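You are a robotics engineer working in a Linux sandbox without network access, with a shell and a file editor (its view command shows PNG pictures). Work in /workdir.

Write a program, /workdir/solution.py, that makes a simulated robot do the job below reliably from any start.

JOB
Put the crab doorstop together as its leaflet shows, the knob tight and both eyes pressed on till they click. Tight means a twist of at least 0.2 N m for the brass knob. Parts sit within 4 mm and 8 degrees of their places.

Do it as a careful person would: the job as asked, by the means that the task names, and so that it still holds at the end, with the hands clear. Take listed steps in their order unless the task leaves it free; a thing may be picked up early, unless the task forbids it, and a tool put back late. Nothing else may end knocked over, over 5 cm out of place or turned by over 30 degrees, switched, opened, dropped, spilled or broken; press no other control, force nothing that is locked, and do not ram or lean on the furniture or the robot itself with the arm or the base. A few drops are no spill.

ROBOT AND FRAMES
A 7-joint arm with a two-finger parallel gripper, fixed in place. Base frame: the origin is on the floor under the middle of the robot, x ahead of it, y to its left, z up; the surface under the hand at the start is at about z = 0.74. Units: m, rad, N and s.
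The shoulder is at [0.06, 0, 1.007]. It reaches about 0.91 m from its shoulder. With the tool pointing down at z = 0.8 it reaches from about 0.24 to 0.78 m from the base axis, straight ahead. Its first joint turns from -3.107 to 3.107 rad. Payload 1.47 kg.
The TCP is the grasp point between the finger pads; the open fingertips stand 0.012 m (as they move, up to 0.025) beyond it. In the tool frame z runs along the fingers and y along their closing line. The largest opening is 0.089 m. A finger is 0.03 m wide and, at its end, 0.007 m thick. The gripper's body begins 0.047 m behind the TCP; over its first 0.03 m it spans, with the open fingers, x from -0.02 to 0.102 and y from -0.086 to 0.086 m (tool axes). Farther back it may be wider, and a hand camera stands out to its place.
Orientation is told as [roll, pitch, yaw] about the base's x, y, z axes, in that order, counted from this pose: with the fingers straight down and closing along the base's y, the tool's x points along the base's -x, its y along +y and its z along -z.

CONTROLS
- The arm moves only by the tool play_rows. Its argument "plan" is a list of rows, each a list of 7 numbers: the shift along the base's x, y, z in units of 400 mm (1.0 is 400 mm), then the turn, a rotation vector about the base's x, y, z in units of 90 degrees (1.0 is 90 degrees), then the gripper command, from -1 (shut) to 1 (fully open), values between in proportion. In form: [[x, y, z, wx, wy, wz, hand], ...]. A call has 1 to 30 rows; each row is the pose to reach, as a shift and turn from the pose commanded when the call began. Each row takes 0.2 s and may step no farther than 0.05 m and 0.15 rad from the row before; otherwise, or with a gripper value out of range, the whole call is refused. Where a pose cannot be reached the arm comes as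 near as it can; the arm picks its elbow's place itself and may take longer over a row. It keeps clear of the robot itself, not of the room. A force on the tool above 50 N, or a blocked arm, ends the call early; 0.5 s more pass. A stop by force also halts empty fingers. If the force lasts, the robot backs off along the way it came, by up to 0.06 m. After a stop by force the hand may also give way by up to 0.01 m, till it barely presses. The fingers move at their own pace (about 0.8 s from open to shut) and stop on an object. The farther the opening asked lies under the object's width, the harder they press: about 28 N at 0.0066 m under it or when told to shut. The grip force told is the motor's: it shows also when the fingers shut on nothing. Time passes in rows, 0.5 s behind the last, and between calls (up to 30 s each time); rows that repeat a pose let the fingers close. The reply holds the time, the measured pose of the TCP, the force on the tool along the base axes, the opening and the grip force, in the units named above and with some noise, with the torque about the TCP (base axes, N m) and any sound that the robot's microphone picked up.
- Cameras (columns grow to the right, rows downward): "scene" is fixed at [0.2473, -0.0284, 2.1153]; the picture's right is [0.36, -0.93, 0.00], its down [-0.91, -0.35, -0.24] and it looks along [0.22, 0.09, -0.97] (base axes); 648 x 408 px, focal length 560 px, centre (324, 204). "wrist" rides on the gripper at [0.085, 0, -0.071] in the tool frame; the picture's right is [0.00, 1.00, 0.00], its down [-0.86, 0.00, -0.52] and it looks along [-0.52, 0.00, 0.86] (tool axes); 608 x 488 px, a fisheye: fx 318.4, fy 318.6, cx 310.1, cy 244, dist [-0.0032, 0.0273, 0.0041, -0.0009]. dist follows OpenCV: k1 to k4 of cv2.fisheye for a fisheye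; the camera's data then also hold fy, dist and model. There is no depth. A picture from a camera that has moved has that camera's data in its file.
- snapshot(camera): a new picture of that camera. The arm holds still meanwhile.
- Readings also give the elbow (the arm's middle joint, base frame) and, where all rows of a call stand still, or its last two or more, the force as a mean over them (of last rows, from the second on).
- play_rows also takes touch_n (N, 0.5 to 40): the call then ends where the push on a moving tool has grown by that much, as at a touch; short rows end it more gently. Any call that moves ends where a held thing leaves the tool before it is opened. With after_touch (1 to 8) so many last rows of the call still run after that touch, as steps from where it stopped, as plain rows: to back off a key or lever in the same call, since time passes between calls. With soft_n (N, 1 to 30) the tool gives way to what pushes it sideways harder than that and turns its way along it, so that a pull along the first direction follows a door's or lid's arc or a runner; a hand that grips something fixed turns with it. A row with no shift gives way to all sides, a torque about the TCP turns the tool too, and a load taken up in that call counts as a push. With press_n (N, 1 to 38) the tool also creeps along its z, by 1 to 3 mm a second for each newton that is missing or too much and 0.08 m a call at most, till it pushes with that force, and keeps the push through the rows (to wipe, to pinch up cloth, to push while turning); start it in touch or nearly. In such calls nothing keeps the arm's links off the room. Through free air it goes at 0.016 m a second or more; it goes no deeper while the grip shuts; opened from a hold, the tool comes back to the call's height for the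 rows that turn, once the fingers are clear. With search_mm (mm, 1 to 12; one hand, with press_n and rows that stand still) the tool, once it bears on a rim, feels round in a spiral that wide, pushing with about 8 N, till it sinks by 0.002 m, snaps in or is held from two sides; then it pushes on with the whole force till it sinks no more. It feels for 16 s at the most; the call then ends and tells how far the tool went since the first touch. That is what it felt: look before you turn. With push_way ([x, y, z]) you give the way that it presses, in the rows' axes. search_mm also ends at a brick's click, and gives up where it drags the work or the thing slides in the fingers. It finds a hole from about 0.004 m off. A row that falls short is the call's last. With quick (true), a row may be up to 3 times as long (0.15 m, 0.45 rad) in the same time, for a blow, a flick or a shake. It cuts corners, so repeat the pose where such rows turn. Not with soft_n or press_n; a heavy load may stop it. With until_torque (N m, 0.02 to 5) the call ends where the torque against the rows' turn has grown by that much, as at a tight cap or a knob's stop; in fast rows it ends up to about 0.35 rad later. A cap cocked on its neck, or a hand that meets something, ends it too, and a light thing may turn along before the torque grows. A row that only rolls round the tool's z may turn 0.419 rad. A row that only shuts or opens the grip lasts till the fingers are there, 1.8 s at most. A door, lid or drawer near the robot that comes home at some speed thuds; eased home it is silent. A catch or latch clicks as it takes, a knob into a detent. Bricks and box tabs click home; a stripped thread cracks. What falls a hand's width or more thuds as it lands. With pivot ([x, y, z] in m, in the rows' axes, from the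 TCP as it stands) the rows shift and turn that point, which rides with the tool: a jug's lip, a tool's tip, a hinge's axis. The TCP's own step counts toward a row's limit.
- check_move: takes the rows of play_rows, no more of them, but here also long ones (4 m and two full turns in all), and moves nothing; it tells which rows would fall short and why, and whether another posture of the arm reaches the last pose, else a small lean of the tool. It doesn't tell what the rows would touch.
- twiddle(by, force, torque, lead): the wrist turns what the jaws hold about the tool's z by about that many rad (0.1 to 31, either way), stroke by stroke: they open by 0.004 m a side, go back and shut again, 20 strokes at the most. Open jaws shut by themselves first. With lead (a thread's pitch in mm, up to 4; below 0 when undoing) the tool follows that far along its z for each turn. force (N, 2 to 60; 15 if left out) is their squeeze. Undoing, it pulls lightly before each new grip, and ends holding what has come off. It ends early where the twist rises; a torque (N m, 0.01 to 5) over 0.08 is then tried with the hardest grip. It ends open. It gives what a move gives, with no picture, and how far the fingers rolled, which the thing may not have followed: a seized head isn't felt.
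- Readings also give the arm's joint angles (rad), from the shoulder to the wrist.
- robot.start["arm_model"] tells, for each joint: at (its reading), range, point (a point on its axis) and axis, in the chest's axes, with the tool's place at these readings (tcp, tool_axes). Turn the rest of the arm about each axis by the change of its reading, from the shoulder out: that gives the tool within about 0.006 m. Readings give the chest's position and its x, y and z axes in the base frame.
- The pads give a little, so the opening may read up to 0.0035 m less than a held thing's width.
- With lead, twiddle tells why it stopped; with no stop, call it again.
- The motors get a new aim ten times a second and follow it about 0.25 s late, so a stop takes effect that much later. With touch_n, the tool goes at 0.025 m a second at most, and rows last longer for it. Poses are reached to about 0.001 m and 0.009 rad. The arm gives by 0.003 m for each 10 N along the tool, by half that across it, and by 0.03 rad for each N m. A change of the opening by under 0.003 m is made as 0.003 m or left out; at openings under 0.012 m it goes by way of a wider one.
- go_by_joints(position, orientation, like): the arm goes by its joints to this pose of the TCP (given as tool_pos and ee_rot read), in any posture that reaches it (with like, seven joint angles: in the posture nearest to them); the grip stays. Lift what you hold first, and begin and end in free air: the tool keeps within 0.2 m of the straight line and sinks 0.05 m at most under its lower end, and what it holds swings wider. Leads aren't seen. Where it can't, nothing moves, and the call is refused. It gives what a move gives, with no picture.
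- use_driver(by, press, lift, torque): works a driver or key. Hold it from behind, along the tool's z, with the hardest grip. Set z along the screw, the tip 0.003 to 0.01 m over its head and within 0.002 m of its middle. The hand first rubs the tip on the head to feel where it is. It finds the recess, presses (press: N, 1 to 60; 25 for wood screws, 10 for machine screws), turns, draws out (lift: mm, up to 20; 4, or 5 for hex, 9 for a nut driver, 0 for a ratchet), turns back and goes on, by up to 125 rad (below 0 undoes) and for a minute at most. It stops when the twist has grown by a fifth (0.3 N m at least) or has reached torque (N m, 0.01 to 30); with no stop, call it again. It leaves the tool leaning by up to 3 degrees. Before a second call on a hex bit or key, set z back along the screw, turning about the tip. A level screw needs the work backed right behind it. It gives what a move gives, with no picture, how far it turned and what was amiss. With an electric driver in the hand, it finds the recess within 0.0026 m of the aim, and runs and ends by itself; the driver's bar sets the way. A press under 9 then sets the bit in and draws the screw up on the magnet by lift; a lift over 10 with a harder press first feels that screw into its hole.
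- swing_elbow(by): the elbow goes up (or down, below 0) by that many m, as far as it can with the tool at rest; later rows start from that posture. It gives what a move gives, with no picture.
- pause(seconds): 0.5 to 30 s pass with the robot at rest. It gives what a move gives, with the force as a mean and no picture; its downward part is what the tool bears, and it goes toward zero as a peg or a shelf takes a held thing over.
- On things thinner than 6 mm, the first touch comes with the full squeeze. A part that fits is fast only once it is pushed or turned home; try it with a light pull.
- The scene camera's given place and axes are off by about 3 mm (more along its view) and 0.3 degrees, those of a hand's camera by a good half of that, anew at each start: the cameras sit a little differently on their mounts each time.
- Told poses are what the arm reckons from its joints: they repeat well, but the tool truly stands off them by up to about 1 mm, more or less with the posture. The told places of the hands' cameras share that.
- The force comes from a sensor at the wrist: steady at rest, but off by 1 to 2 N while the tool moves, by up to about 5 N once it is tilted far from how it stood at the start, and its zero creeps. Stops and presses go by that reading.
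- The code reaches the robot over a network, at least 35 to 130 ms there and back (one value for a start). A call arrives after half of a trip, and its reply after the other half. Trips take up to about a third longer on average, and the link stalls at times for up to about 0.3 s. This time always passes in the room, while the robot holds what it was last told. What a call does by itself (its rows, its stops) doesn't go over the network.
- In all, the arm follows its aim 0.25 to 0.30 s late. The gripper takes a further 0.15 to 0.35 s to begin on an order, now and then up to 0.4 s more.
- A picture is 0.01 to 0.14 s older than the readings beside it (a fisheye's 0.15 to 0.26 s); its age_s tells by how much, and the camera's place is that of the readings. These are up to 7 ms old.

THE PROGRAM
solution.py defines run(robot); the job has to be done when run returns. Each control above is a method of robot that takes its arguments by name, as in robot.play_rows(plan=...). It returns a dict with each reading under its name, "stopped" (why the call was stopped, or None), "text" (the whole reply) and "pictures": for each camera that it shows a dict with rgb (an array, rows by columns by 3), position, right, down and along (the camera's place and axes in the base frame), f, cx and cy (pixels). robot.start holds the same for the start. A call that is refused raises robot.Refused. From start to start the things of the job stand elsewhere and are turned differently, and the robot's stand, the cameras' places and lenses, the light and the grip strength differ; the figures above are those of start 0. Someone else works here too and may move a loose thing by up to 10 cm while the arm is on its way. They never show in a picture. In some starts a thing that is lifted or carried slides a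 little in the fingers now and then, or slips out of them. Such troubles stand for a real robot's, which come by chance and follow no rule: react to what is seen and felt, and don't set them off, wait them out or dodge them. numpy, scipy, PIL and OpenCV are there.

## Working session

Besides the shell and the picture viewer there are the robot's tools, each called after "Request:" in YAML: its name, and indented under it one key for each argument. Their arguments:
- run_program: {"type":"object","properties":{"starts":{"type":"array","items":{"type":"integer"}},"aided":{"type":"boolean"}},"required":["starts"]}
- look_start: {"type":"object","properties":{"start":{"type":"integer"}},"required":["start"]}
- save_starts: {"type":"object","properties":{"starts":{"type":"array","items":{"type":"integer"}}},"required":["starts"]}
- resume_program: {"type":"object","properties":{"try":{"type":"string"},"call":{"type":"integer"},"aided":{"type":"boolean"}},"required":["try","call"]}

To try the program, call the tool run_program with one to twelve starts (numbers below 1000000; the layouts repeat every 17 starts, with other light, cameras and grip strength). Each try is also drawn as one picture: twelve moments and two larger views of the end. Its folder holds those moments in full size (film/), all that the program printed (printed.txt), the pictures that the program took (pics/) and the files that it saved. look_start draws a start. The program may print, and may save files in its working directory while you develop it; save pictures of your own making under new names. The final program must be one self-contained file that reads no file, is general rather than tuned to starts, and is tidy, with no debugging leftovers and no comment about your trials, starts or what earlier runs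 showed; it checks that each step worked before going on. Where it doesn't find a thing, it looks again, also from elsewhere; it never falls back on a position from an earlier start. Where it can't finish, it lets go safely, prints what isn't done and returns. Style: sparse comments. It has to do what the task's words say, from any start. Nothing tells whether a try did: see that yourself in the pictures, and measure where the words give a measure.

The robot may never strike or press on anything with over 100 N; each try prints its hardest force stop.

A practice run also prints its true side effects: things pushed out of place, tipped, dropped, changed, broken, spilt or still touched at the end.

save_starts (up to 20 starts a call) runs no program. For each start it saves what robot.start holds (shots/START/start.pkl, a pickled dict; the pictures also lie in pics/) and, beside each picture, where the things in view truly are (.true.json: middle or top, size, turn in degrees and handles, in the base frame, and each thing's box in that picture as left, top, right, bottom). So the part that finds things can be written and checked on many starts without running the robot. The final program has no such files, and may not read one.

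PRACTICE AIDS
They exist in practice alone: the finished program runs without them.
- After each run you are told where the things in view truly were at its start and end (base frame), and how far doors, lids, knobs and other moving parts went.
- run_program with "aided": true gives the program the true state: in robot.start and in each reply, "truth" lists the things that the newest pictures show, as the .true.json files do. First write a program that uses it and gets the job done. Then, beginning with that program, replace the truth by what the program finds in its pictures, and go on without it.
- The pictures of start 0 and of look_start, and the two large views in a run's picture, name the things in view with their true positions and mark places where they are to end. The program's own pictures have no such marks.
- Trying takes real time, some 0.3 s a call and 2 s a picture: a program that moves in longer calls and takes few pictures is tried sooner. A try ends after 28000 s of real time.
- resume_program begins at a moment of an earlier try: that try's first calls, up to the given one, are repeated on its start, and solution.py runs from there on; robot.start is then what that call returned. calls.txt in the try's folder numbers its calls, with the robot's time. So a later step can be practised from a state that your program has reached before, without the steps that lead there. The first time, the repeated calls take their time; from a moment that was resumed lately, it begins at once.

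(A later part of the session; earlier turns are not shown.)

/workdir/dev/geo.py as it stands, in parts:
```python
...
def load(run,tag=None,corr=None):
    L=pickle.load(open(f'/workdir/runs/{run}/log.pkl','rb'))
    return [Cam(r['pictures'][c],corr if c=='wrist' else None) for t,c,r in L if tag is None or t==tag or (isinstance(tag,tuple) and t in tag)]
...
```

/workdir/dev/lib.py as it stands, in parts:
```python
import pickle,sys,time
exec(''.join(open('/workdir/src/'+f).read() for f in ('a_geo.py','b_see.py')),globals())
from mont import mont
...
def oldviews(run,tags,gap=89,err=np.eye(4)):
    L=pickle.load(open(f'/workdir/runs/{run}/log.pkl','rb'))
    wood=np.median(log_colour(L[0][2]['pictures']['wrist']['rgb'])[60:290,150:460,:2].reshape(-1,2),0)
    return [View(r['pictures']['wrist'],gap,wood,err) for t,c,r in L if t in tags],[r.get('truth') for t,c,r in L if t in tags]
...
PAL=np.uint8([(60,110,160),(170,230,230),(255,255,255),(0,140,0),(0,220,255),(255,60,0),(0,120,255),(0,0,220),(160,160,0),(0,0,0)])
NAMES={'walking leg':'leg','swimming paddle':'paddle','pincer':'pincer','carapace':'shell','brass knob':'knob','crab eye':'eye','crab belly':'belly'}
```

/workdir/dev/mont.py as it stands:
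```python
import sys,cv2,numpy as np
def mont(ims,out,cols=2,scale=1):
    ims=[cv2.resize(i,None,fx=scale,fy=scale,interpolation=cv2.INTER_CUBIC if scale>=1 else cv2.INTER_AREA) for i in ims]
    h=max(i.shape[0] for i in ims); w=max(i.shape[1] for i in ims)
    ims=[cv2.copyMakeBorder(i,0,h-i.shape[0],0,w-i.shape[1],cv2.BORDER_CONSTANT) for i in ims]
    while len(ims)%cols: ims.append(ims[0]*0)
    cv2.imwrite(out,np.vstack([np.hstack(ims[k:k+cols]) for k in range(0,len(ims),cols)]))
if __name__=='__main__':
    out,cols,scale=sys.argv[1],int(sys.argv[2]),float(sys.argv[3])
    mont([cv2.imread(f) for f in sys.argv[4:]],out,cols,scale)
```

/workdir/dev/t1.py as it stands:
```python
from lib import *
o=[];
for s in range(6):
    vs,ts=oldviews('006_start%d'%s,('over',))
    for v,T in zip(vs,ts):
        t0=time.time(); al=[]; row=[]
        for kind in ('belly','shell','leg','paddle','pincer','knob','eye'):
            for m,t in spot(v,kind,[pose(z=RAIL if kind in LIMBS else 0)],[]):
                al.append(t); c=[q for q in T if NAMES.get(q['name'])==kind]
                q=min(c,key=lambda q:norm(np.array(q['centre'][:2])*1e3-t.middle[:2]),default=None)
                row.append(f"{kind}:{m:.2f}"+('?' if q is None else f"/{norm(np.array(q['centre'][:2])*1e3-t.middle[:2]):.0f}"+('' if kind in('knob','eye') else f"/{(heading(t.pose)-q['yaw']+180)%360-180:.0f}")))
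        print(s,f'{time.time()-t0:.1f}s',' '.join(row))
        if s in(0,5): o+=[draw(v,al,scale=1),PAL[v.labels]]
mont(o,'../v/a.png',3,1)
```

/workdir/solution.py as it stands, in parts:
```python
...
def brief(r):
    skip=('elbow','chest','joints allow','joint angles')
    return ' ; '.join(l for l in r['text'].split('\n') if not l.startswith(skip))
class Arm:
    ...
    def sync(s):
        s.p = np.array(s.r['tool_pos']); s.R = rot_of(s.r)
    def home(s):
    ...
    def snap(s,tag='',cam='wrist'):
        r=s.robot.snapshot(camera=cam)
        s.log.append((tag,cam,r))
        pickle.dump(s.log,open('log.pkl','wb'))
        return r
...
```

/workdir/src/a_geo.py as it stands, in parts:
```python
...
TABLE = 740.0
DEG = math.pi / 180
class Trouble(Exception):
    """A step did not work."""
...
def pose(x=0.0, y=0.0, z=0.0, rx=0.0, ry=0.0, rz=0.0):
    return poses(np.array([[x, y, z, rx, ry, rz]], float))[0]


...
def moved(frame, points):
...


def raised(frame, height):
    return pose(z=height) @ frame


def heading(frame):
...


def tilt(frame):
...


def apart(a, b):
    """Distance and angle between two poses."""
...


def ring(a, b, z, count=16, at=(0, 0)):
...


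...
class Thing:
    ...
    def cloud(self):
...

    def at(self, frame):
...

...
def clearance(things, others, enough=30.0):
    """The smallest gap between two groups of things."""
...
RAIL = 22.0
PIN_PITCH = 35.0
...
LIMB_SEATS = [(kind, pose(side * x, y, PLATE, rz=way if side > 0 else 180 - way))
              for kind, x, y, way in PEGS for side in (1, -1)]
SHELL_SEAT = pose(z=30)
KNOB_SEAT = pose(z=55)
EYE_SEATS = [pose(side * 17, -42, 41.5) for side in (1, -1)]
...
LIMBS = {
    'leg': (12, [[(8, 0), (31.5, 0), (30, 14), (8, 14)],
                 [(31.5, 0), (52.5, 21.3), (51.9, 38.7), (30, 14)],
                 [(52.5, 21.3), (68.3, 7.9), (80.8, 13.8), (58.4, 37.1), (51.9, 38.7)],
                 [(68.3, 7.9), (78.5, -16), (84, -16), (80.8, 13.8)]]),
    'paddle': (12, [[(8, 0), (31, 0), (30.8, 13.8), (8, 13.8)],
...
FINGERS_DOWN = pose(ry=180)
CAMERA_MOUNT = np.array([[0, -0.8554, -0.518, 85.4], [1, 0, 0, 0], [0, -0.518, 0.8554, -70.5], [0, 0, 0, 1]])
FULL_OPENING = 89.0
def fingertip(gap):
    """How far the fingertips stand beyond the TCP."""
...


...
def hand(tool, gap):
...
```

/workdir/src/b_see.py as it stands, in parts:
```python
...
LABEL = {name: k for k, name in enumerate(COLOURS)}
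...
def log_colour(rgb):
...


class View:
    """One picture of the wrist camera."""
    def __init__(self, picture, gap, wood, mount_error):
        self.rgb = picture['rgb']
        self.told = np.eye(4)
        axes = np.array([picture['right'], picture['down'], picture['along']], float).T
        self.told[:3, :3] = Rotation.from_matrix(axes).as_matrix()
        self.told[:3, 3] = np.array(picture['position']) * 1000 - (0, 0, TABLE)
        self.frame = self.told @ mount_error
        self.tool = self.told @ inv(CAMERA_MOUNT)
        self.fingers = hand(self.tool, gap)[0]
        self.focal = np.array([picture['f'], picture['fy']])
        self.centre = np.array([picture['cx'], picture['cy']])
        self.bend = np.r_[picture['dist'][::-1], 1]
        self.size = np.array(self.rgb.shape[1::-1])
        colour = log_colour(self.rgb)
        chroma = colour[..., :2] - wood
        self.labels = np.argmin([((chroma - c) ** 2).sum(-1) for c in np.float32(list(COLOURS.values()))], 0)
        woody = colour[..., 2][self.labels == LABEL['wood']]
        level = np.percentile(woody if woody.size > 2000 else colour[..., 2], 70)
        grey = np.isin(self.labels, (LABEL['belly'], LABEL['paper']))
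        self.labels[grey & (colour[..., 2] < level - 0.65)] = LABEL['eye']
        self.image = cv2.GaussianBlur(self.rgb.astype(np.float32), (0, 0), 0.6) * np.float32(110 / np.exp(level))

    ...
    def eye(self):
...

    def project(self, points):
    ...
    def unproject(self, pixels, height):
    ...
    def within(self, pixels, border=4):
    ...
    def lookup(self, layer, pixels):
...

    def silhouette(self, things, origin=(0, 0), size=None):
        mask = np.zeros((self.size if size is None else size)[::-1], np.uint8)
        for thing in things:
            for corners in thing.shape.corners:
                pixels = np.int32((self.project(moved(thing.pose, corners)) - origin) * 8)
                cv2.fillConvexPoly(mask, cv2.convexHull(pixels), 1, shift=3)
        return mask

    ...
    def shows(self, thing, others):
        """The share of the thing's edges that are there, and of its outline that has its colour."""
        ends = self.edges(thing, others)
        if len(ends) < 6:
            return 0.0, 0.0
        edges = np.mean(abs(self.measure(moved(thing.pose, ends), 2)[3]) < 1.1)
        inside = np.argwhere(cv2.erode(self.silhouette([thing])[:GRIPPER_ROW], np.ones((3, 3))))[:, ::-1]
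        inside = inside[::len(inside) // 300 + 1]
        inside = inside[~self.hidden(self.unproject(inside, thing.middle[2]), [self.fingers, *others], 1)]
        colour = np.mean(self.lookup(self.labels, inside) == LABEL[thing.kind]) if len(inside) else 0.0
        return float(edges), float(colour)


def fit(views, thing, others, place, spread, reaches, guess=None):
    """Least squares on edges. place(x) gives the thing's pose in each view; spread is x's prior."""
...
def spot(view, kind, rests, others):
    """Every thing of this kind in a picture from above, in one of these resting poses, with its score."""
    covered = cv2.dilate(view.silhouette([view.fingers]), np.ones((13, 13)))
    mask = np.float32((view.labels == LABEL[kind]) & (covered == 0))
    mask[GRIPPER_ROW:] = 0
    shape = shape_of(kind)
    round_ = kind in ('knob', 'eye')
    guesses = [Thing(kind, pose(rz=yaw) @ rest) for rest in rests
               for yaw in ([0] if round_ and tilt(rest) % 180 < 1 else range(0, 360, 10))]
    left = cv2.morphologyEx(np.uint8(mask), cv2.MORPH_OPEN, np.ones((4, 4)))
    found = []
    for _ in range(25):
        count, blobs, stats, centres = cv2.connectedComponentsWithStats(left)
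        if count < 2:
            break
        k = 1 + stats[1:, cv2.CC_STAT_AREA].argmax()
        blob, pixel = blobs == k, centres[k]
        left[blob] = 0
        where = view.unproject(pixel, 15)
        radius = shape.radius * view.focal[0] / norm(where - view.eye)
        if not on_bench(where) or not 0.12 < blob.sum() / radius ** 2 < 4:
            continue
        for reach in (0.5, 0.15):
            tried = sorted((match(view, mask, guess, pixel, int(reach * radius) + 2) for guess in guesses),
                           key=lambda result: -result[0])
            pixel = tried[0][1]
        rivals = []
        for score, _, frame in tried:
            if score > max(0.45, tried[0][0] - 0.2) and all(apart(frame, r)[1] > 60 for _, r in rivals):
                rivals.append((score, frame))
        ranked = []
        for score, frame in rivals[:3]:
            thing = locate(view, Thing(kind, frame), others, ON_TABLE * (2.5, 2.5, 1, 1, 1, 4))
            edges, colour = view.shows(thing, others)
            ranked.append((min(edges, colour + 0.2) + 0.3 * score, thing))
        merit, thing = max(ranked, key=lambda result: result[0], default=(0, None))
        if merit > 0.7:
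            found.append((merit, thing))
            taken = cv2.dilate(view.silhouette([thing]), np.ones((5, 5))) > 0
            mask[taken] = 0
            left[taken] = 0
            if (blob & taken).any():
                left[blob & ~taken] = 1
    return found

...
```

View /workdir/v/a.png

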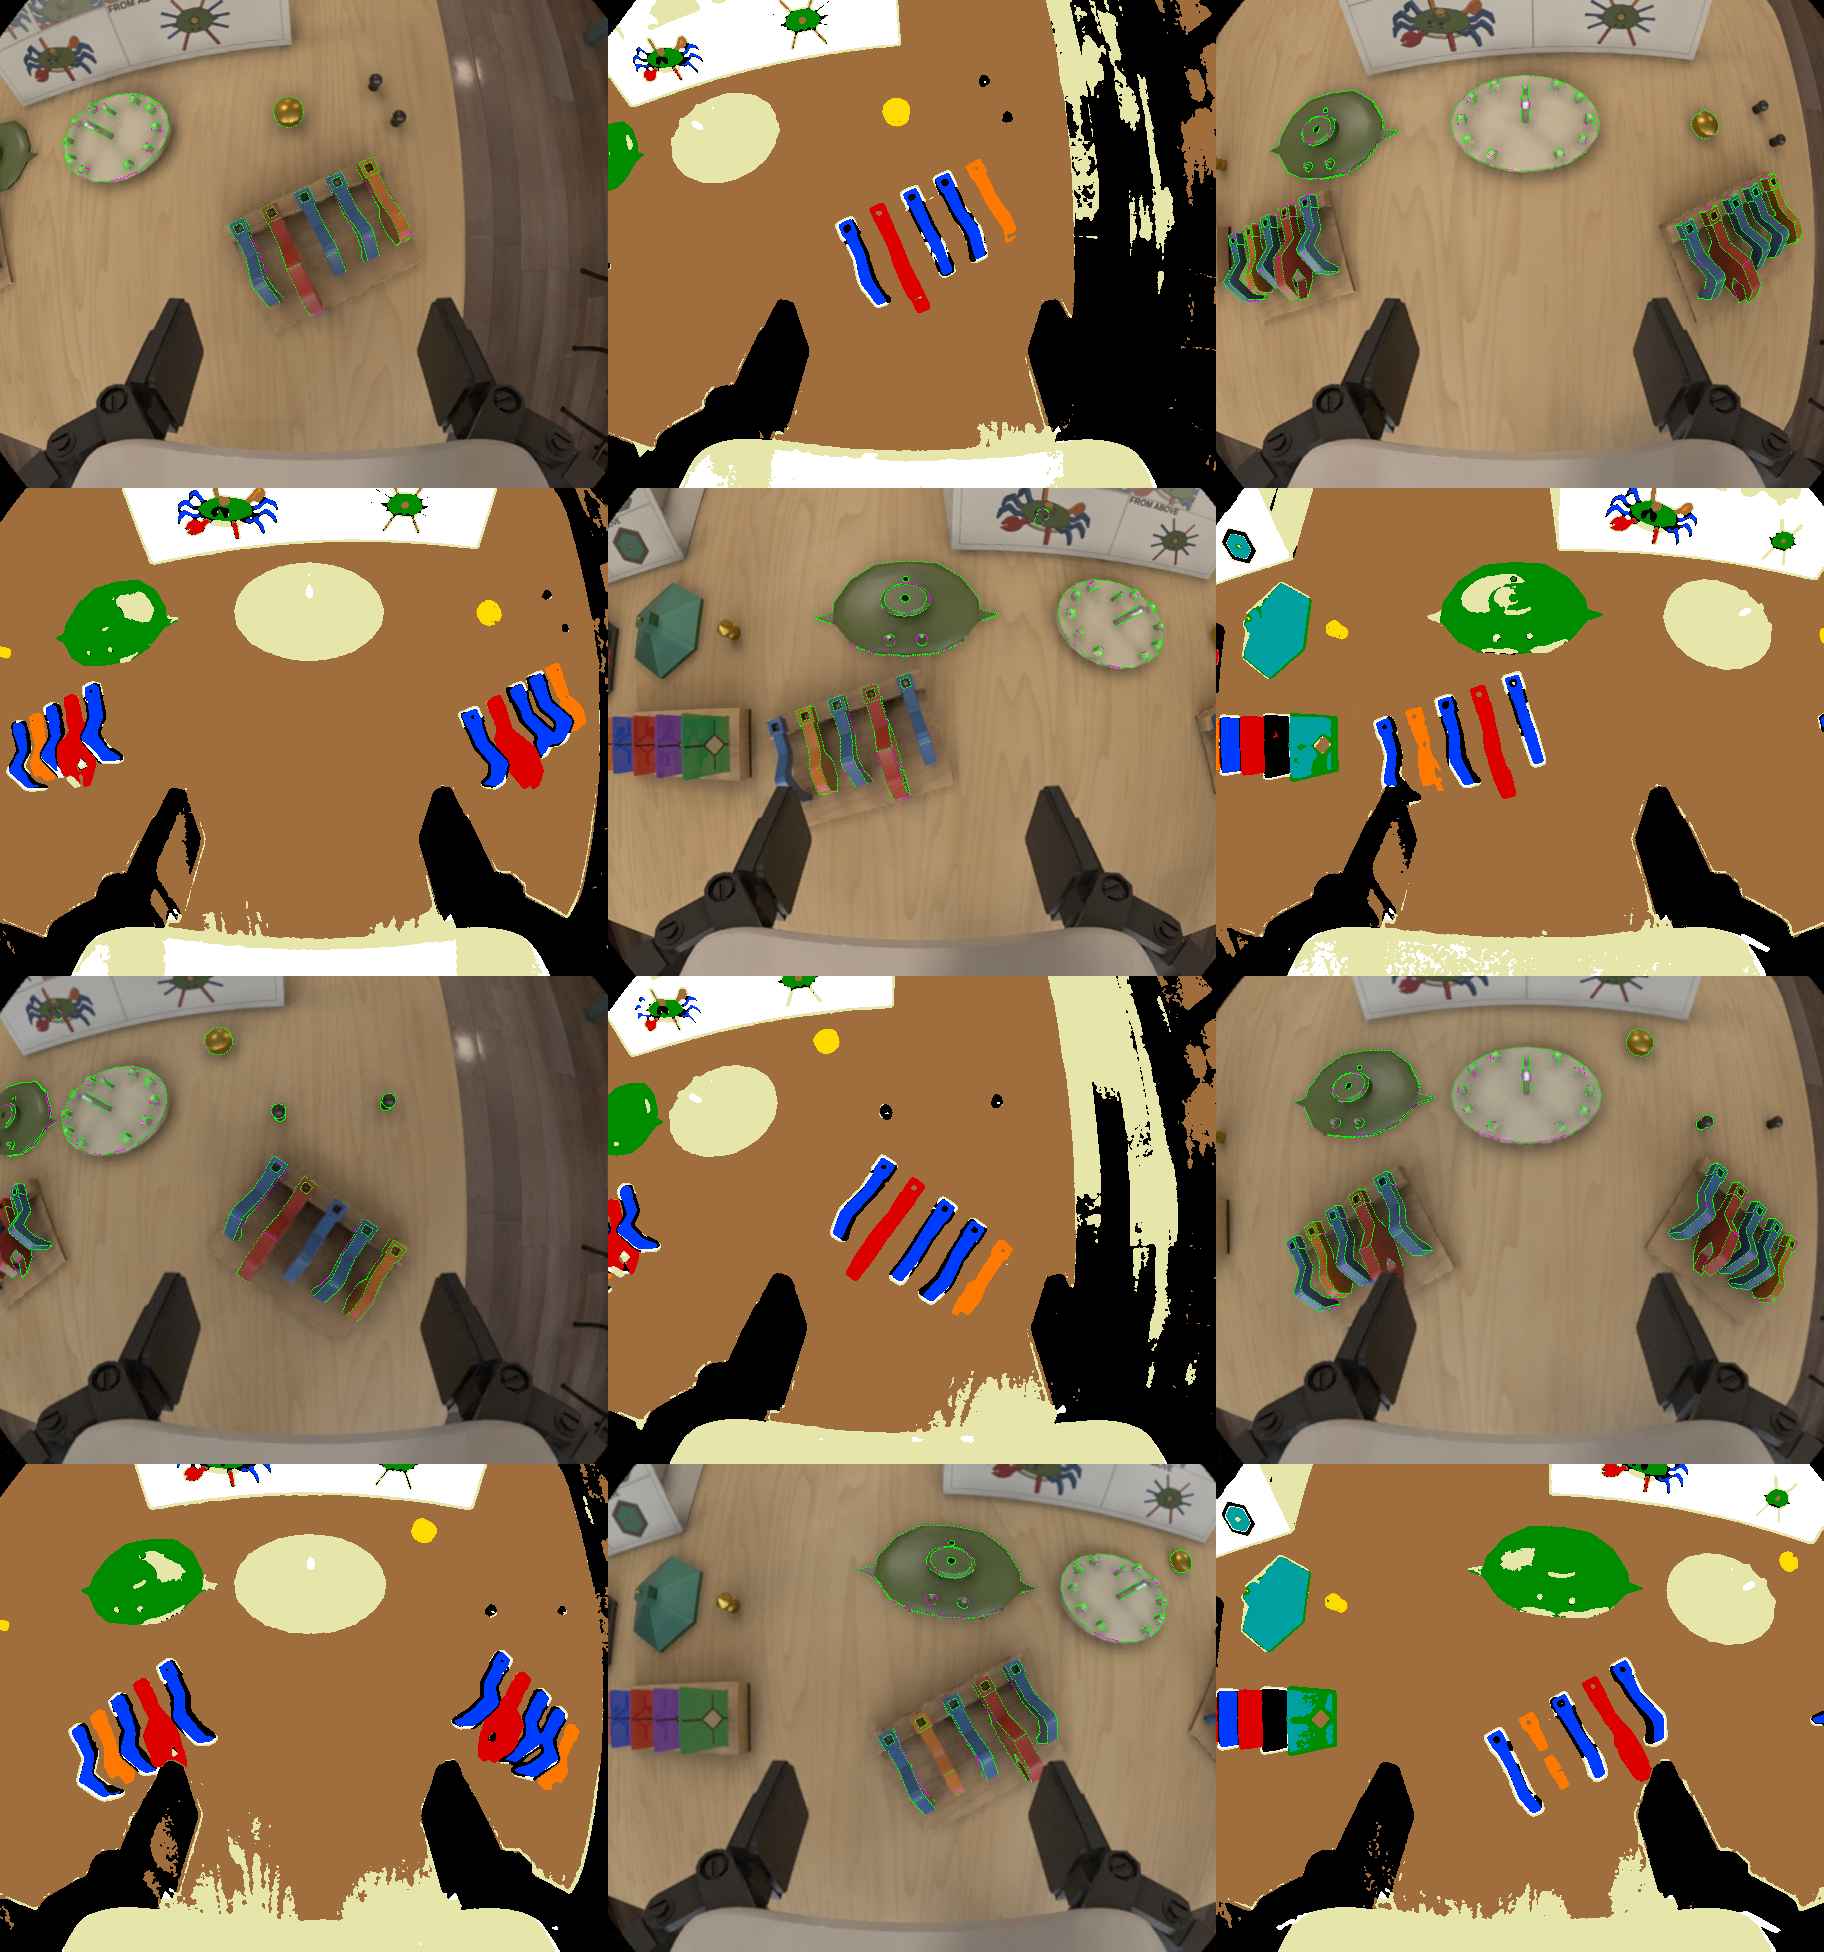

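```bash
cd /workdir && python - <<'EOF'
s=open('src/b_see.py').read()
s=s.replace("""        grey = np.isin(self.labels, (LABEL['belly'], LABEL['paper']))
        self.labels[grey & (colour[..., 2] < level - 0.65)] = LABEL['eye']
""","""        dark = level - colour[..., 2]
        grey = np.isin(self.labels, (LABEL['belly'], LABEL['paper']))
        self.labels[(grey & (dark > 0.6)) | ((self.labels == LABEL['wood']) & (dark > 0.8))] = LABEL['eye']
""")
s=s.replace("""    covered = cv2.dilate(view.silhouette([view.fingers]), np.ones((13, 13)))
""","""    covered = cv2.dilate(view.silhouette([view.fingers]), np.ones((13, 13)))
    covered |= view.silhouette([t for t in others if t.kind in (kind, 'leaflet') or kind == 'eye'])
""")
s=s.replace("0.12 < blob.sum() / radius ** 2 < 4","0.06 < blob.sum() / radius ** 2 < 4")
s=s.replace("if merit > 0.7:","if merit > 0.82:")
s=s.replace("""    def silhouette(self, things, origin=(0, 0), size=None):
        mask = np.zeros((self.size if size is None else size)[::-1], np.uint8)
        for thing in things:
            for corners in thing.shape.corners:
""","""    def silhouette(self, things, origin=(0, 0), size=None):
        mask = np.zeros((self.size if size is None else size)[::-1], np.uint8)
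        for thing in things:
            for corners in [thing.shape.cloud] if thing.kind == 'leaflet' else thing.shape.corners:
""")
s+='''

def find_leaflet(views):
    """The leaflet's stand, from the line where paper meets wood."""
    points = []
    for view in views:
        paper = cv2.morphologyEx(np.uint8(view.labels == LABEL['paper']), cv2.MORPH_OPEN, np.ones((5, 5)))
        rim = cv2.dilate(paper, np.ones((3, 3))) > paper
        rim &= cv2.dilate(np.uint8(view.labels == LABEL['wood']), np.ones((7, 7))) > 0
        pixels = np.argwhere(rim)[:, ::-1]
        points.append(view.unproject(pixels[view.within(pixels)], 0))
    points = np.vstack(points)
    points = points[(abs(points[:, 0] - 800) < 300) & (abs(points[:, 1]) < 450)]
    best = np.zeros((0, 3)), None
    for yaw in np.arange(-40, 40, 0.5):
        local = moved(pose(rz=-yaw), points)
        counts, stops = np.histogram(local[:, 0], np.arange(300, 1300, 1.5))
        line = local[abs(local[:, 0] - stops[np.convolve(counts, np.ones(3), 'same').argmax()] - 0.75) < 2.5]
        if len(line) > len(best[0]):
            best = line, yaw
    line, yaw = best
    if len(line) < 150:
        return None
    return Thing('leaflet', pose(rz=yaw) @ pose(np.median(line[:, 0]), np.percentile(line[:, 1], (2, 98)).mean()))


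def find_boards(limbs, views, others):
    """The peg boards under these limbs. Where end pins are empty, the board's own edges decide."""
    boards = []
    limbs = [limb for limb in limbs if tilt(limb.pose) < 5 and abs(limb.pose[2, 3] - RAIL) < 2]
    while limbs:
        hubs = moved(inv(limbs[0].pose), [limb.pose[:3, 3] for limb in limbs])
        row = (abs(hubs[:, 0]) < 6 + 0.15 * abs(hubs[:, 1])) & (abs(hubs[:, 1]) < 4.4 * PIN_PITCH)
        group = [limb for limb, inside in zip(limbs, row) if inside]
        limbs = [limb for limb, inside in zip(limbs, row) if not inside]
        pins = (hubs[row, 1] / PIN_PITCH).round()
        hubs = np.array([limb.pose[:3, 3] for limb in group])
        way = np.mean([limb.pose[:3, 0] for limb in group], 0) + 0.3 * np.cross((pins - pins.mean()) @ hubs, (0, 0, 1)) / 35
        frame = pose(*hubs.mean(0)[:2], rz=math.atan2(way[1], way[0]) / DEG)
        options = [Thing('board', frame @ pose(y=(middle - pins.mean()) * PIN_PITCH))
                   for middle in np.arange(pins.max() - 2, pins.min() + 3)]
        view = min(views, key=lambda v: norm(v.eye - frame[:3, 3]))
        boards += sorted(options, key=lambda board: -view.shows(board, others)[0])[:1]
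    return boards


def calibrate(views, belly):
    """The error of the camera's mounting, and the belly's pose, from views all round the belly."""
    def place(x):
        frame = belly.pose @ pose(x[6], x[7], rz=x[8])
        return [view.frame @ inv(view.told @ pose(*x[:6])) @ pose(*slack) @ frame
                for view, slack in zip(views, x[9:].reshape(-1, 3))]

    spread = np.r_[2, 2, 3, 0.3, 0.3, 0.3, 5, 5, 3, np.full(3 * len(views), 0.3)]
    x = fit(views, belly, [], place, spread, (10, 7, 4, 3, 2, 1.5, 1.5))
    return pose(*x[:6]), belly.pose @ pose(x[6], x[7], rz=x[8])
'''
s=s.replace("== LABEL[thing.kind]) if","== LABEL.get(thing.kind, 0)) if")
open('src/b_see.py','w').write(s)
EOF
cat > src/c_arm.py <<'EOF'


# ---------------------------------------------------------------- moving

SHOULDER = np.array([60.0, 0.0, 267.0])


def bearing(frame):
    return math.atan2(frame[1, 3], frame[0, 3] - SHOULDER[0]) / DEG


def unpack(tool):
    """Position, swing away from the vertical and yaw, unwrapped as the last joint needs it."""
    axis = np.cross((0, 0, -1), tool[:3, 2])
    swing = axis / (norm(axis) + 1e-12) * math.atan2(norm(axis), -tool[2, 2]) / DEG
    yaw = heading(pose(0, 0, 0, *-swing) @ tool @ FINGERS_DOWN)
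    return np.r_[tool[:3, 3], swing[:2], bearing(tool) + (yaw - bearing(tool)) % 360]


def pack(state):
    return pose(*state[:5]) @ pose(rz=state[5]) @ FINGERS_DOWN


def between(start, end, step=45.0):
    """Tool poses from start to end, a row apart."""
    a, b = unpack(start), unpack(end)
    count = math.ceil(max(norm((b - a)[:3]) / step, (norm((b - a)[3:5]) + abs(b - a)[5]) / 8, 1))
    return [pack(state) for state in np.linspace(a, b, count + 1)[1:]]


def in_reach(tool):
    wrist = moved(inv(tool), SHOULDER) + (0, 0, 247)
    stretch = math.hypot(norm(wrist[:2]) - 76, wrist[2])
    return 230 < stretch < 638 and 12 < unpack(tool)[5] - bearing(tool) < 348


class Arm:
    def __init__(self, robot):
        self.robot = robot
        self.opening = FULL_OPENING
        self.note(robot.start, True)

    def note(self, reading, rebase):
        """Takes in a reply. With rebase, later moves count from the measured pose."""
        self.reading = reading
        self.gap = reading['finger_gap'] * 1000
        self.tool = np.eye(4)
        self.tool[:3, :3] = Rotation.from_euler('xyz', reading['ee_rot']).as_matrix() @ FINGERS_DOWN[:3, :3]
        self.tool[:3, 3] = np.array(reading['tool_pos']) * 1000 - (0, 0, TABLE)
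        if rebase:
            self.aim = self.tool

    def unfold(self):
        self.note(self.robot.go_by_joints(position=[0.45, 0.0, 1.0], orientation=[0.0, 0.0, math.pi],
                                          like=[0, -0.3, 0, 1.9, 0, 1.3, 0]), True)

    def rest(self, seconds):
        self.note(self.robot.pause(seconds=seconds), True)

    def play(self, frames, **options):
        """Goes through these tool poses; tells whether it was stopped on the way."""
        for k in range(0, len(frames), 21):
            rows = frames[k:k + 21]
            plan = [[*(row[:3, 3] - self.aim[:3, 3]) / 400,
                     *Rotation.from_matrix(row[:3, :3] @ self.aim[:3, :3].T).as_rotvec() / (90 * DEG),
                     2 * self.opening / FULL_OPENING - 1] for row in rows]
            reading = self.robot.play_rows(plan=np.array(plan).tolist(), **options)
            self.aim = rows[-1]
            stopped = bool(reading['stopped']) or 'out of reach' in reading['text']
            self.note(reading, stopped)
            if stopped:
                return True
        return False

    def follow(self, frames):
        if self.play(frames):
            raise Trouble(f"the arm stopped: {self.reading['stopped'] or 'out of reach'}")

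    def move(self, tool, step=45.0):
        self.follow(between(self.aim, tool, step))

    def steer(self, tool):
        """Moves, then corrects what the arm falls short by."""
        for _ in range(3):
            self.aim = self.tool
            self.follow(between(self.aim, tool, 15) + [tool])
            distance, angle = apart(self.tool, tool)
            if distance < 0.35 and angle < 0.35:
                break
        self.aim = self.tool

    def feel(self, tool, force, step=1.5):
        """Moves slowly; tells whether it met this force."""
        return self.play(between(self.aim, tool, step) + [tool], touch_n=force)

    def grip(self, opening):
        self.opening = min(opening, FULL_OPENING)
        self.play([self.aim] * 2)
EOF
cat > src/d_job.py <<'EOF'


# ---------------------------------------------------------------- grips

STEPS = LIMB_SEATS + [('shell', SHELL_SEAT), ('knob', KNOB_SEAT)] + [('eye', seat) for seat in EYE_SEATS]
ORDER = ['leg', 'paddle', 'pincer', 'shell', 'knob', 'eye']
NAMES = {'leg': 'walking leg', 'paddle': 'swimming paddle', 'pincer': 'pincer', 'shell': 'carapace',
         'knob': 'brass knob', 'eye': 'eye'}
ROUND = ('knob', 'eye')
# How far above its seat a part first meets its peg, stud or pin.
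ENTRY = {'leg': 13, 'paddle': 13, 'pincer': 13, 'shell': 40, 'knob': 15, 'eye': 9}
IN_HAND = (2, 0.5, 2, 0.4, 3, 0.4)


class Grip:
    """The hand round a point of a part, the lowest fingertip corner at a given height."""

    def __init__(self, point, floor, width, room, yaw, lean):
        self.width, self.opening, self.lean = width, width + room, lean
        depth, sin, cos = point[2] - floor, abs(math.sin(lean * DEG)), math.cos(lean * DEG)
        inset = min(15, depth / (2 * sin + 1e-9))
        back = (depth - inset * sin) / cos
        self.pose = (pose(*point, rz=yaw) @ FINGERS_DOWN @ pose(ry=lean)
                     @ pose(np.sign(lean) * (15 - inset), 0, back - fingertip(width)))


def grips(kind):
    """Ways to take an upright part, in its own frame, the best first."""
    if kind in LIMBS:
        return [Grip((34, 0, 12), 1, LIMBS[kind][0], 9, 0, lean) for lean in (0, -4, -7, -10, 8, 16)]
    if kind == 'belly':
        return [Grip((0, 0, 62), 50, 8, 14, yaw, 0) for yaw in (270, 180, 0)]
    if kind == 'shell':
        return [Grip((0, 0, 21), 12.5, width, 12, yaw, lean) for lean in (0, 7, 14, 21, 28)
                for yaw, width in ((0, 38), (180, 38), (270, 52), (90, 52))]
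    point, floor, width, room = ((0, 0, 14), 3, 31, 12) if kind == 'knob' else ((0, 0, 17), 3, 15.5, 9)
    return [Grip(point, floor, width, room, 180 + yaw, lean) for lean in (0, 7, 14, 21, 28, 35)
            for yaw in sorted(range(-150, 151, 30), key=abs)]


def lookout(x, y, z=335.0):
    """The tool pose that puts the camera here, looking straight down."""
    return pose(x, y, z, rz=-90) @ pose(rx=180) @ inv(CAMERA_MOUNT)


LOOKOUTS = [lookout(586, y) for y in (-200, 40, 280)]
MORE_LOOKOUTS = [lookout(*place) for place in ((680, -230, 290), (480, -150, 300), (450, 130, 300),
                                               (560, 380, 300), (680, 240, 290), (690, 0, 300))]


# ---------------------------------------------------------------- the job

class Job:
    def __init__(self, robot):
        self.arm = Arm(robot)
        self.wood = None
        self.mount_error = np.eye(4)
        self.belly = self.leaflet = self.held = self.in_hand = self.hold = None
        self.belly_home = None
        self.parts, self.boards, self.overview = [], [], []

    def things(self, *without):
        every = [self.belly, self.leaflet, *self.boards, *self.parts]
        return [t for t in every if t and t is not self.held and t not in without]

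    def loose(self):
        return [part for part in self.parts if part.seat is None]

    def fitted(self):
        return [part for part in self.parts if part.seat is not None]

    def open_steps(self):
        return [(kind, seat) for kind, seat in STEPS if not any(part.seat is seat for part in self.parts)]

    # ------------------------------------------------------------ looking

    def look(self, tool=None):
        if tool is not None:
            self.travel(tool)
        self.arm.rest(0.8)
        picture = self.arm.robot.snapshot(camera='wrist')['pictures']['wrist']
        if self.wood is None:
            self.wood = np.median(log_colour(picture['rgb'])[60:290, 150:460, :2], (0, 1))
        return View(picture, self.arm.gap, self.wood, self.mount_error)

    def begin(self):
        self.arm.unfold()
        views = []
        for tool in LOOKOUTS + MORE_LOOKOUTS:
            views.append(self.look(tool))
            if len(views) >= len(LOOKOUTS):
                self.leaflet = find_leaflet(views)
                bellies = [hit for view in views for hit in spot(view, 'belly', [pose()], self.things())]
                if bellies:
                    break
        else:
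            raise Trouble('the belly is nowhere to be seen')
        self.belly = max(bellies, key=lambda hit: hit[0])[1]
        x, y = self.belly.pose[:2, 3]
        close = [self.look(pose(x, y, 112, rz=yaw) @ pose(40) @ FINGERS_DOWN) for yaw in (70, 180, 290)]
        self.mount_error, self.belly.pose = calibrate(views + close, self.belly)
        self.belly_home = self.belly.pose
        for view in views:
            view.frame = view.told @ self.mount_error
        self.find_parts(views)

    def survey(self):
        self.arm.grip(FULL_OPENING)
        views = [self.look(tool) for tool in LOOKOUTS]
        self.leaflet = find_leaflet(views) or self.leaflet
        self.track_belly(min(views, key=lambda view: norm(view.eye - self.belly.middle)))
        self.find_parts(views)

    def find_parts(self, views):
        self.parts = self.fitted()
        spare = list(MORE_LOOKOUTS)
        fresh = views
        while True:
            for kind in ORDER:
                self.find_kind(kind, fresh)
            if len(self.parts) == len(STEPS) or not spare:
                break
            fresh = [self.look(spare.pop(0))]
            views = views + fresh
        self.overview = views
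        boards = find_boards([p for p in self.loose() if p.kind in LIMBS], views, self.parts)
        self.boards = boards + [old for old in self.boards if clearance([old], boards) > 0][:2 - len(boards)]

    def find_kind(self, kind, views):
        missing = sum(k == kind for k, _ in STEPS) - sum(part.kind == kind for part in self.parts)
        if not missing:
            return
        rests = [pose(z=RAIL if kind in LIMBS else 0)]
        hits = [(merit - norm(thing.middle - view.eye) / 2000, thing)
                for view in views for merit, thing in spot(view, kind, rests, self.things(*self.boards))]
        for _, thing in sorted(hits, key=lambda hit: -hit[0]):
            if missing and clearance([thing], self.things(*self.boards)) > -3:
                self.parts.append(thing)
                missing -= 1

    def put_belly(self, frame):
        for part in self.fitted():
            part.pose = frame @ inv(self.belly.pose) @ part.pose
        self.belly.pose = frame

    def track_belly(self, view):
        others = self.things(self.belly) + ([self.held] if self.held else [])
        belly = locate(view, self.belly, others, (1.5, 1.5, 0.4, 0.05, 0.05, 1))
        edges, colour = view.shows(belly, others)
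        if edges < 0.55 or colour < 0.5:
            raise Trouble('the belly is not where it was')
        self.put_belly(belly.pose)

    def track_held(self, view):
        """Measures how the part sits in the fingers."""
        part = self.held
        part.pose = view.tool @ self.in_hand
        for scale in (1, 3):
            spread = np.array(IN_HAND) * (scale, 1, scale, 1, scale, 1)
            found = locate(view, part, [], spread, view.tool @ pose(z=10))
            edges, colour = view.shows(found, [])
            if edges > 0.6 and colour > 0.5:
                part.pose, self.in_hand = found.pose, inv(view.tool) @ found.pose
                return
        raise Trouble(f'the {NAMES[part.kind]} cannot be made out in the fingers')

    # ------------------------------------------------------------ handling

    def moving(self, tool):
        """The hand and its load with the tool at this pose."""
        if self.held:
            return hand(tool, self.hold.width) + [self.held.at(tool @ self.in_hand)]
        return hand(tool, self.arm.opening)

    def travel(self, tool):
        """Up, across and down."""
        start = self.arm.aim
        for height in (125, 150, 180, 220, 260):
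            top = [raised(end, max(0, height - end[2, 3])) for end in (start, tool)]
            across = between(*top)
            if all(clearance(self.moving(row), self.things(), 8) >= 8 for row in across):
                break
        up = between(start, top[0], 30) if top[0][2, 3] > start[2, 3] else []
        down = between(top[1], tool, 30) if top[1][2, 3] > tool[2, 3] else []
        self.arm.follow(up + across + down)

    def fits(self, part, frame, grip):
        """Whether the hand gets at the part, standing at this pose, with this grip."""
        tool = frame @ grip.pose
        if not (in_reach(tool) and in_reach(raised(tool, 60))):
            return False
        others = self.things(part)
        fingers, body = hand(tool, grip.opening)
        return clearance([fingers], others, 0.5) >= 0.5 and clearance([body], others, 5) >= 5

    def pick(self, part, grip):
        self.arm.opening = grip.opening
        clear = 55 if part.kind in LIMBS else 42
        view = self.look(raised(part.pose @ grip.pose, clear))
        others = self.things(part)
        found = locate(view, part, others, (2.5, 2.5, 0.3, 0.1, 0.1, 0.01 if part.kind in ROUND else 2))
        edges, colour = view.shows(found, others)
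        if edges < 0.55 or colour < 0.5:
            raise Trouble(f'the {NAMES.get(part.kind, part.kind)} is not where it was')
        part.pose = found.pose
        tool = part.pose @ grip.pose
        self.arm.steer(raised(tool, clear - 6))
        if self.arm.feel(tool, 6, 5):
            self.arm.move(raised(self.arm.aim, clear))
            raise Trouble('the fingers met something')
        self.arm.grip(0)
        if abs(self.arm.gap - grip.width) > 2.5:
            self.arm.grip(grip.opening)
            self.arm.move(raised(self.arm.aim, clear))
            raise Trouble('the fingers did not get the part')
        self.held, self.hold = part, grip
        self.in_hand = inv(self.arm.tool) @ part.pose
        self.in_hand[1, 3] = inv(grip.pose)[1, 3]

    def let_go(self, rise=40):
        self.held.pose = self.arm.tool @ self.in_hand
        self.arm.grip(self.hold.opening)
        self.held = None
        self.arm.move(raised(self.arm.aim, rise), 15)

    def shift(self, part, frame, grip):
        """Moves a part to another place on the table, just above the top where the way is free."""
        start = part.pose
        self.pick(part, grip)
        tool = frame @ inv(start) @ part.pose @ inv(self.in_hand) if part.kind == 'none' else frame @ inv(self.in_hand)
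        low = between(raised(self.arm.aim, 2), raised(tool, 2), 10)
        if all(clearance(self.moving(row), self.things(), 2) >= 2 for row in low):
            self.arm.follow([raised(self.arm.aim, 2)] + low)
        else:
            self.track_held(self.look(raised(tool, 25)))
            tool = frame @ inv(self.in_hand)
            self.arm.move(raised(tool, 4), 12)
        self.arm.feel(raised(tool, -1), 4, 1)
        self.let_go()

    # ------------------------------------------------------------ making room

    def footprint(self, frame):
        """Per open limb seat, with the belly at this pose: the limb there and the hand that brings it."""
        return [(kind, [Thing(kind, frame @ seat), *hand(frame @ seat @ grips(kind)[0].pose, 23)])
                for kind, seat in self.open_steps() if kind in LIMBS]

    def room(self, frame, thing):
        """The gap between a thing and what is still to be built on the belly at this pose."""
        stage = ORDER.index(thing.kind) if thing.kind in LIMBS else len(ORDER)
        built = [t for kind, group in self.footprint(frame) if ORDER.index(kind) <= stage for t in group]
        return clearance(built + [self.belly.at(frame)], [thing], 10)

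    def best_belly_place(self):
        fixed = [t for t in self.things(self.belly, *self.fitted()) if t.kind not in ('shell', *ROUND)]
        movable = [t for t in self.loose() if t not in fixed]
        shifts = sorted(itertools.product(range(-45, 46, 5), repeat=2), key=norm)
        best = math.inf, None
        for shift in shifts:
            frame = pose(*shift) @ self.belly.pose
            cost = any(shift) * 0.7 + norm(shift) / 40
            if cost < best[0] and (not any(shift) or apart(frame, self.belly_home)[0] < 43):
                cost += sum(2 * max(0, 5 - self.room(frame, t)) for t in fixed)
                if cost < best[0]:
                    cost += sum(self.room(frame, t) < 5 for t in movable)
                    best = min(best, (cost, frame), key=lambda option: option[0])
        return best[1]

    def bare(self, thing):
        """Whether the last survey showed bare table under a thing and round it."""
        spots = np.vstack([thing.cloud[::5] * (1, 1, 0) + step for step in ring(18, 18, 0, 6)])
        good = np.zeros(len(spots), bool)
        for view in self.overview:
            pixels = view.project(spots)
            labels = view.lookup(view.labels, pixels)
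            good |= view.within(pixels) & ((labels == LABEL['wood']) | (view.lookup(view.known, pixels) > 0))
        return good.all()

    def clear_away(self, part, belly, useful=lambda frame: True):
        """Moves a part to the nearest free place."""
        others = self.things(part)
        steps = sorted(itertools.product(range(-300, 301, 12), repeat=2), key=norm)[1:]
        ways = [grip for grip in grips(part.kind) if self.fits(part, part.pose, grip)]
        for step in steps:
            there = part.at(pose(*step) @ part.pose)
            if (380 < there.middle[0] and clearance([there], others, 12) >= 12 and self.room(belly, there) >= 10
                    and useful(there.pose) and self.bare(there)):
                for grip in ways:
                    if self.fits(part, there.pose, grip):
                        return self.shift(part, there.pose, grip)
        raise Trouble(f'there is no free place for the {NAMES[part.kind]}')

    def make_room(self):
        frame = self.belly.pose if self.fitted() else self.best_belly_place()
        for part in self.loose():
            if part.kind not in LIMBS and self.room(frame, part) < 5:
                self.clear_away(part, frame, lambda there: self.grip_for(part, there, None))
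        if apart(frame, self.belly.pose)[0] > 1:
            grip = next(g for g in grips('belly') if self.fits(self.belly, self.belly.pose, g))
            self.pick(self.belly, grip)
            self.arm.move(pose(*(frame - self.belly.pose)[:2, 3]) @ self.arm.aim, 4)
            self.let_go()

    # ------------------------------------------------------------ assembling

    def goal(self, kind, seat, grip):
        """Where a part has to go; a round one turned so that the camera is behind it."""
        frame = self.belly.pose @ seat
        if kind in ROUND:
            frame = frame @ pose(rz=-90 - heading(grip.pose @ FINGERS_DOWN))
        return frame

    def grip_for(self, part, frame, seat):
        """A grip that takes the part from this pose and brings it to its seat."""
        for grip in grips(part.kind):
            if part.kind == 'knob' and grip.lean:
                break
            if self.fits(part, frame, grip) and (seat is None or self.fits(part, self.goal(part.kind, seat, grip), grip)):
                return grip
        return None

    def take(self, kind, seat):
        goal = (self.belly.pose @ seat)[:3, 3]
        parts = sorted((p for p in self.loose() if p.kind == kind), key=lambda p: norm(p.middle - goal))
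        if not parts:
            raise Trouble(f'no {NAMES[kind]} is to be seen')
        for part in parts:
            grip = self.grip_for(part, part.pose, seat)
            if grip:
                return self.pick(part, grip)
        part = parts[0]
        self.clear_away(part, self.belly.pose, lambda there: self.grip_for(part, there, seat))
        self.take(kind, seat)

    def lower(self, seat):
        """Lowers the held part onto its seat; tells how far above the seat it came to rest."""
        kind = self.held.kind
        view = self.look(raised(self.goal(kind, seat, self.hold), ENTRY[kind] + 16) @ inv(self.in_hand))
        self.track_held(view)
        if kind in LIMBS:
            self.track_belly(view)
        goal = self.goal(kind, seat, self.hold)
        if kind in ROUND:
            goal = goal @ pose(rz=heading(inv(goal) @ self.held.pose))
        tool = goal @ inv(self.in_hand)
        self.arm.steer(raised(tool, ENTRY[kind] + 3))
        self.arm.feel(raised(tool, -1.5), 5)
        return (self.arm.tool @ self.in_hand)[2, 3] - goal[2, 3]

    def confirm(self, part, seat):
        view = self.look()
        others = self.things(part)
        part.pose = locate(view, part, others, (1, 1, 1, 1.5, 1.5, 0.01 if part.kind in ROUND else 2)).pose
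        edges, colour = view.shows(part, others)
        error = inv(self.belly.pose @ seat) @ part.pose
        if edges < 0.55 or norm(error[:3, 3]) > 2.5 or tilt(error) > 5 or (part.kind not in ROUND and abs(heading(error)) > 6):
            raise Trouble(f'the {NAMES[part.kind]} is not seated')
        part.seat = seat

    def mount(self, kind, seat):
        self.make_room()
        self.take(kind, seat)
        part = self.held
        for _ in range(3):
            if self.lower(seat) < (2 if kind not in ROUND else ENTRY[kind] - 1.5):
                break
            self.arm.move(raised(self.arm.aim, 16), 8)
        else:
            raise Trouble(f'the {NAMES[kind]} does not go on')
        self.let_go()
        self.confirm(part, seat)

    def assemble(self):
        self.begin()
        for kind, seat in STEPS[:11]:
            self.mount(kind, seat)


def run(robot):
    job = Job(robot)
    job.assemble()
EOF
python - <<'EOF'
s=open('/workdir/src/d_job.py').read()
s=s.replace("""        start = part.pose
        self.pick(part, grip)
        tool = frame @ inv(start) @ part.pose @ inv(self.in_hand) if part.kind == 'none' else frame @ inv(self.in_hand)
""","""        self.pick(part, grip)
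        tool = frame @ inv(self.in_hand)
""")
s=s.replace("""        self.overview = views
""","""        self.overview = [(view, (view.labels == LABEL['wood']) | (cv2.dilate(view.silhouette(
            [self.belly, *self.parts]), np.ones((9, 9))) > 0)) for view in views]
""")
s=s.replace("""        for view in self.overview:
            pixels = view.project(spots)
            labels = view.lookup(view.labels, pixels)
            good |= view.within(pixels) & ((labels == LABEL['wood']) | (view.lookup(view.known, pixels) > 0))
""","""        for view, accounted in self.overview:
            pixels = view.project(spots)
            good |= view.within(pixels) & view.lookup(accounted, pixels)
""")
open('/workdir/src/d_job.py','w').write(s)
EOF
cat > dev/build.py <<'EOF'
import sys
s=''.join(open('/workdir/src/'+f).read() for f in ('a_geo.py','b_see.py','c_arm.py','d_job.py'))
for extra in sys.argv[1:]: s+='\n\n'+open(f'/workdir/dev/{extra}.py').read()
open('/workdir/solution.py','w').write(s); compile(s,'solution.py','exec'); print(len(s.split('\n')),'lines')
EOF
cat > dev/dev.py <<'EOF'
# dev logging: trace.txt, views.pkl
import pickle, time, traceback, os
np.set_printoptions(precision=2, suppress=True, linewidth=220)
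_T = open('trace.txt', 'w') if not globals().get('OFFLINE') else None
_S = {'n': 0, 'job': None, 'depth': 0, 'clock': 0, 'calls': 0}
def say(*a):
    if _T: print(f"[{_S['calls']:3d} {_S['clock']:5.0f}]" + ' ' * _S['depth'], *a, file=_T, flush=True)
    else: print(*a)
def six(T): return np.r_[T[:3, 3], Rotation.from_matrix(T[:3, :3]).as_rotvec() / DEG]
def short(a):
    if isinstance(a, Thing): return f'{a.kind}{six(a.pose).round(1).tolist()}'.replace(' ', '')
    if isinstance(a, np.ndarray) and a.shape == (4, 4): return str(six(a).round(1).tolist()).replace(' ', '')
    if isinstance(a, Grip): return f'grip(w{a.width},lean{a.lean},yaw{heading(a.pose @ FINGERS_DOWN):.0f})'
    if isinstance(a, (str, int, bool)): return str(a)
    if isinstance(a, float): return f'{a:.2f}'
    return ''
def traced(cls, name):
    f = getattr(cls, name)
    def g(self, *a, **k):
        say(name, *map(short, a)); _S['depth'] += 1
        try:
            r = f(self, *a, **k)
            if r is not None and short(r): say('->', short(r))
            return r
        except Trouble as e:
            if not hasattr(e, 'said'): e.said = 1; say('TROUBLE', e)
            raise
        finally: _S['depth'] -= 1
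    setattr(cls, name, g)
for _n in TRACED if 'TRACED' in globals() else 'survey mount pick shift clear_away lower confirm best_belly_place tighten press_eye stand_up recover set_down slide_belly'.split():
    if hasattr(Job, _n): traced(Job, _n)
_look, _locate, _find_parts, _cal = Job.look, locate, Job.find_parts, calibrate
def _pack(t): return (t.kind, t.pose.copy(), t.seat) if t else None
def look(self, tool=None):
    v = _look(self, tool); v.n = _S['n']; _S['n'] += 1
    if _T:
        with open('views.pkl', 'ab') as f:
            pickle.dump(dict(pic=_S['pic'], gap=self.arm.gap, wood=self.wood, err=self.mount_error, things=[_pack(t) for t in self.things()],
                             held=_pack(self.held), in_hand=self.in_hand, truth=_S.get('truth'), call=_S['calls']), f)
    return v
Job.look = look
def locate(view, thing, others, spread, about=None, **k):
    r = _locate(view, thing, others, spread, about, **k)
    import sys
    if sys._getframe(1).f_code.co_name != 'spot':
        ab = pose(*thing.pose[:3, 3], rz=heading(thing.pose)) if about is None else about
        say(f"v{getattr(view, 'n', '')} {sys._getframe(1).f_code.co_name} {short(r)} d", six(inv(ab) @ r.pose @ inv(thing.pose) @ ab), 'shows', np.array(view.shows(r, others)), len(view.edges(r, others)))
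    return r
def calibrate(views, belly):
    e, b = _cal(views, belly); say('mount error', six(e), 'belly', six(b)); return e, b
def find_parts(self, views):
    _find_parts(self, views); say('found', ' '.join(short(t) for t in self.things() if t.seat is None))
Job.find_parts = find_parts
class _Robot:
    def __init__(s, r): s._r = r; s.start = r.start; s.Refused = r.Refused
    def __getattr__(s, n):
        f = getattr(s._r, n)
        def g(**k):
            r = f(**k); _S['calls'] += 1; _S['clock'] = r.get('clock', _S['clock'])
            if n == 'snapshot': _S['pic'] = r['pictures'][k['camera']]; _S['truth'] = r.get('truth')
            extra = [l for l in r['text'].split('\n') if not l.startswith(('clock', 'tool_pos', 'ee_rot', 'ft_', 'finger_gap', 'grasp_force', 'joint', 'elbow', 'chest', 'mean force', 'taken'))]
            opts = {a: b for a, b in k.items() if a not in ('plan', 'seconds', 'camera')}
            if extra or opts:
                say(n, opts, 'z %.1f' % (r['tool_pos'][2] * 1e3 - TABLE), 'F', np.array(r['ft_force']), 'Tz', r['ft_torque'][2], 'gap', r['finger_gap'], ' | '.join(extra).replace('the force on the tool changed by as much as was asked', 'touch').split('; the commanded pose')[0][:420])
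            j = r.get('joint angles') or r.get('joint_angles')
            if j is not None and abs(j[6]) > 3.05: say('J7', j)
            return r
        return g
_run = run
def run(robot):
    t = time.process_time()
    try: _run(_Robot(robot))
    except Exception:
        say(traceback.format_exc()); print(traceback.format_exc()[-600:])
    say('cpu', round(time.process_time() - t))
EOF
cd dev && sed -i "s/('a_geo.py','b_see.py')/('a_geo.py','b_see.py','c_arm.py','d_job.py')/; s/^NAMES=/TN=/" lib.py && sed -i 's/NAMES/TN/' t1.py && cat >> lib.py <<'EOF'
OFFLINE=True
exec(open('/workdir/dev/dev.py').read(),globals())
def views(run):
    import glob
    f=open(glob.glob(f'/workdir/runs/{run}*')[0]+'/views.pkl','rb'); out=[]
    while True:
        try: d=pickle.load(f)
        except EOFError: return out
        out.append(d)
def unp(t):
    if t is None: return None
    x=Thing(t[0],t[1]); x.seat=t[2]; return x
def get(d):
    v=View(d['pic'],d['gap'],d['wood'],d['err']); h=unp(d['held'])
    if h: h.pose=v.tool@d['in_hand']
    return v,[unp(t) for t in d['things']],h
EOF
cat > t2.py <<'EOF'
from lib import *
class R: start=dict(finger_gap=.089,ee_rot=[0,0,0],tool_pos=[.45,0,1])
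print(unpack(LOOKOUTS[0]),[in_reach(t) for t in LOOKOUTS+MORE_LOOKOUTS])
for s in range(6):
    vs,ts=oldviews('006_start%d'%s,('over','belly')); t0=time.time()
    j=Job(R); j.leaflet=find_leaflet(vs[:3])
    j.belly=max([h for v in vs[:3] for h in spot(v,'belly',[pose()],j.things())],key=lambda h:h[0])[1]
    j.mount_error,j.belly.pose=calibrate(vs,j.belly); j.belly_home=j.belly.pose
    for v in vs: v.frame=v.told@j.mount_error
    j.look=lambda t:vs[1]
    _find_parts(j,vs[:3]); t1=time.time()
    print(s,len(j.parts),short(j.leaflet),[short(b) for b in j.boards],[short(p) for p in j.parts if p.kind in ROUND])
    b=j.best_belly_place(); print('  room',{t.kind+str(i):round(j.room(b,t)) for i,t in enumerate(j.things(j.belly)) if j.room(b,t)<10},f'{t1-t0:.1f} {time.time()-t1:.1f}')
EOF
python t2.py
```

```text
[ 549.47 -200.    230.46    0.    -31.2   180.  ] [np.True_, np.True_, np.True_, np.True_, np.True_, False, np.True_, np.True_, np.True_]
mount error [ 0.64 -1.91 -3.03 -0.07 -0.14  0.17] belly [719.54  39.94  -0.21  -0.02   0.01 -90.1 ]Traceback (most recent call last):
  File "/workdir/dev/t2.py", line 11, in <module>
    _find_parts(j,vs[:3]); t1=time.time()
    ^^^^^^^^^^^
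NameError: name '_find_parts' is not defined. Did you mean: 'find_parts'?
```

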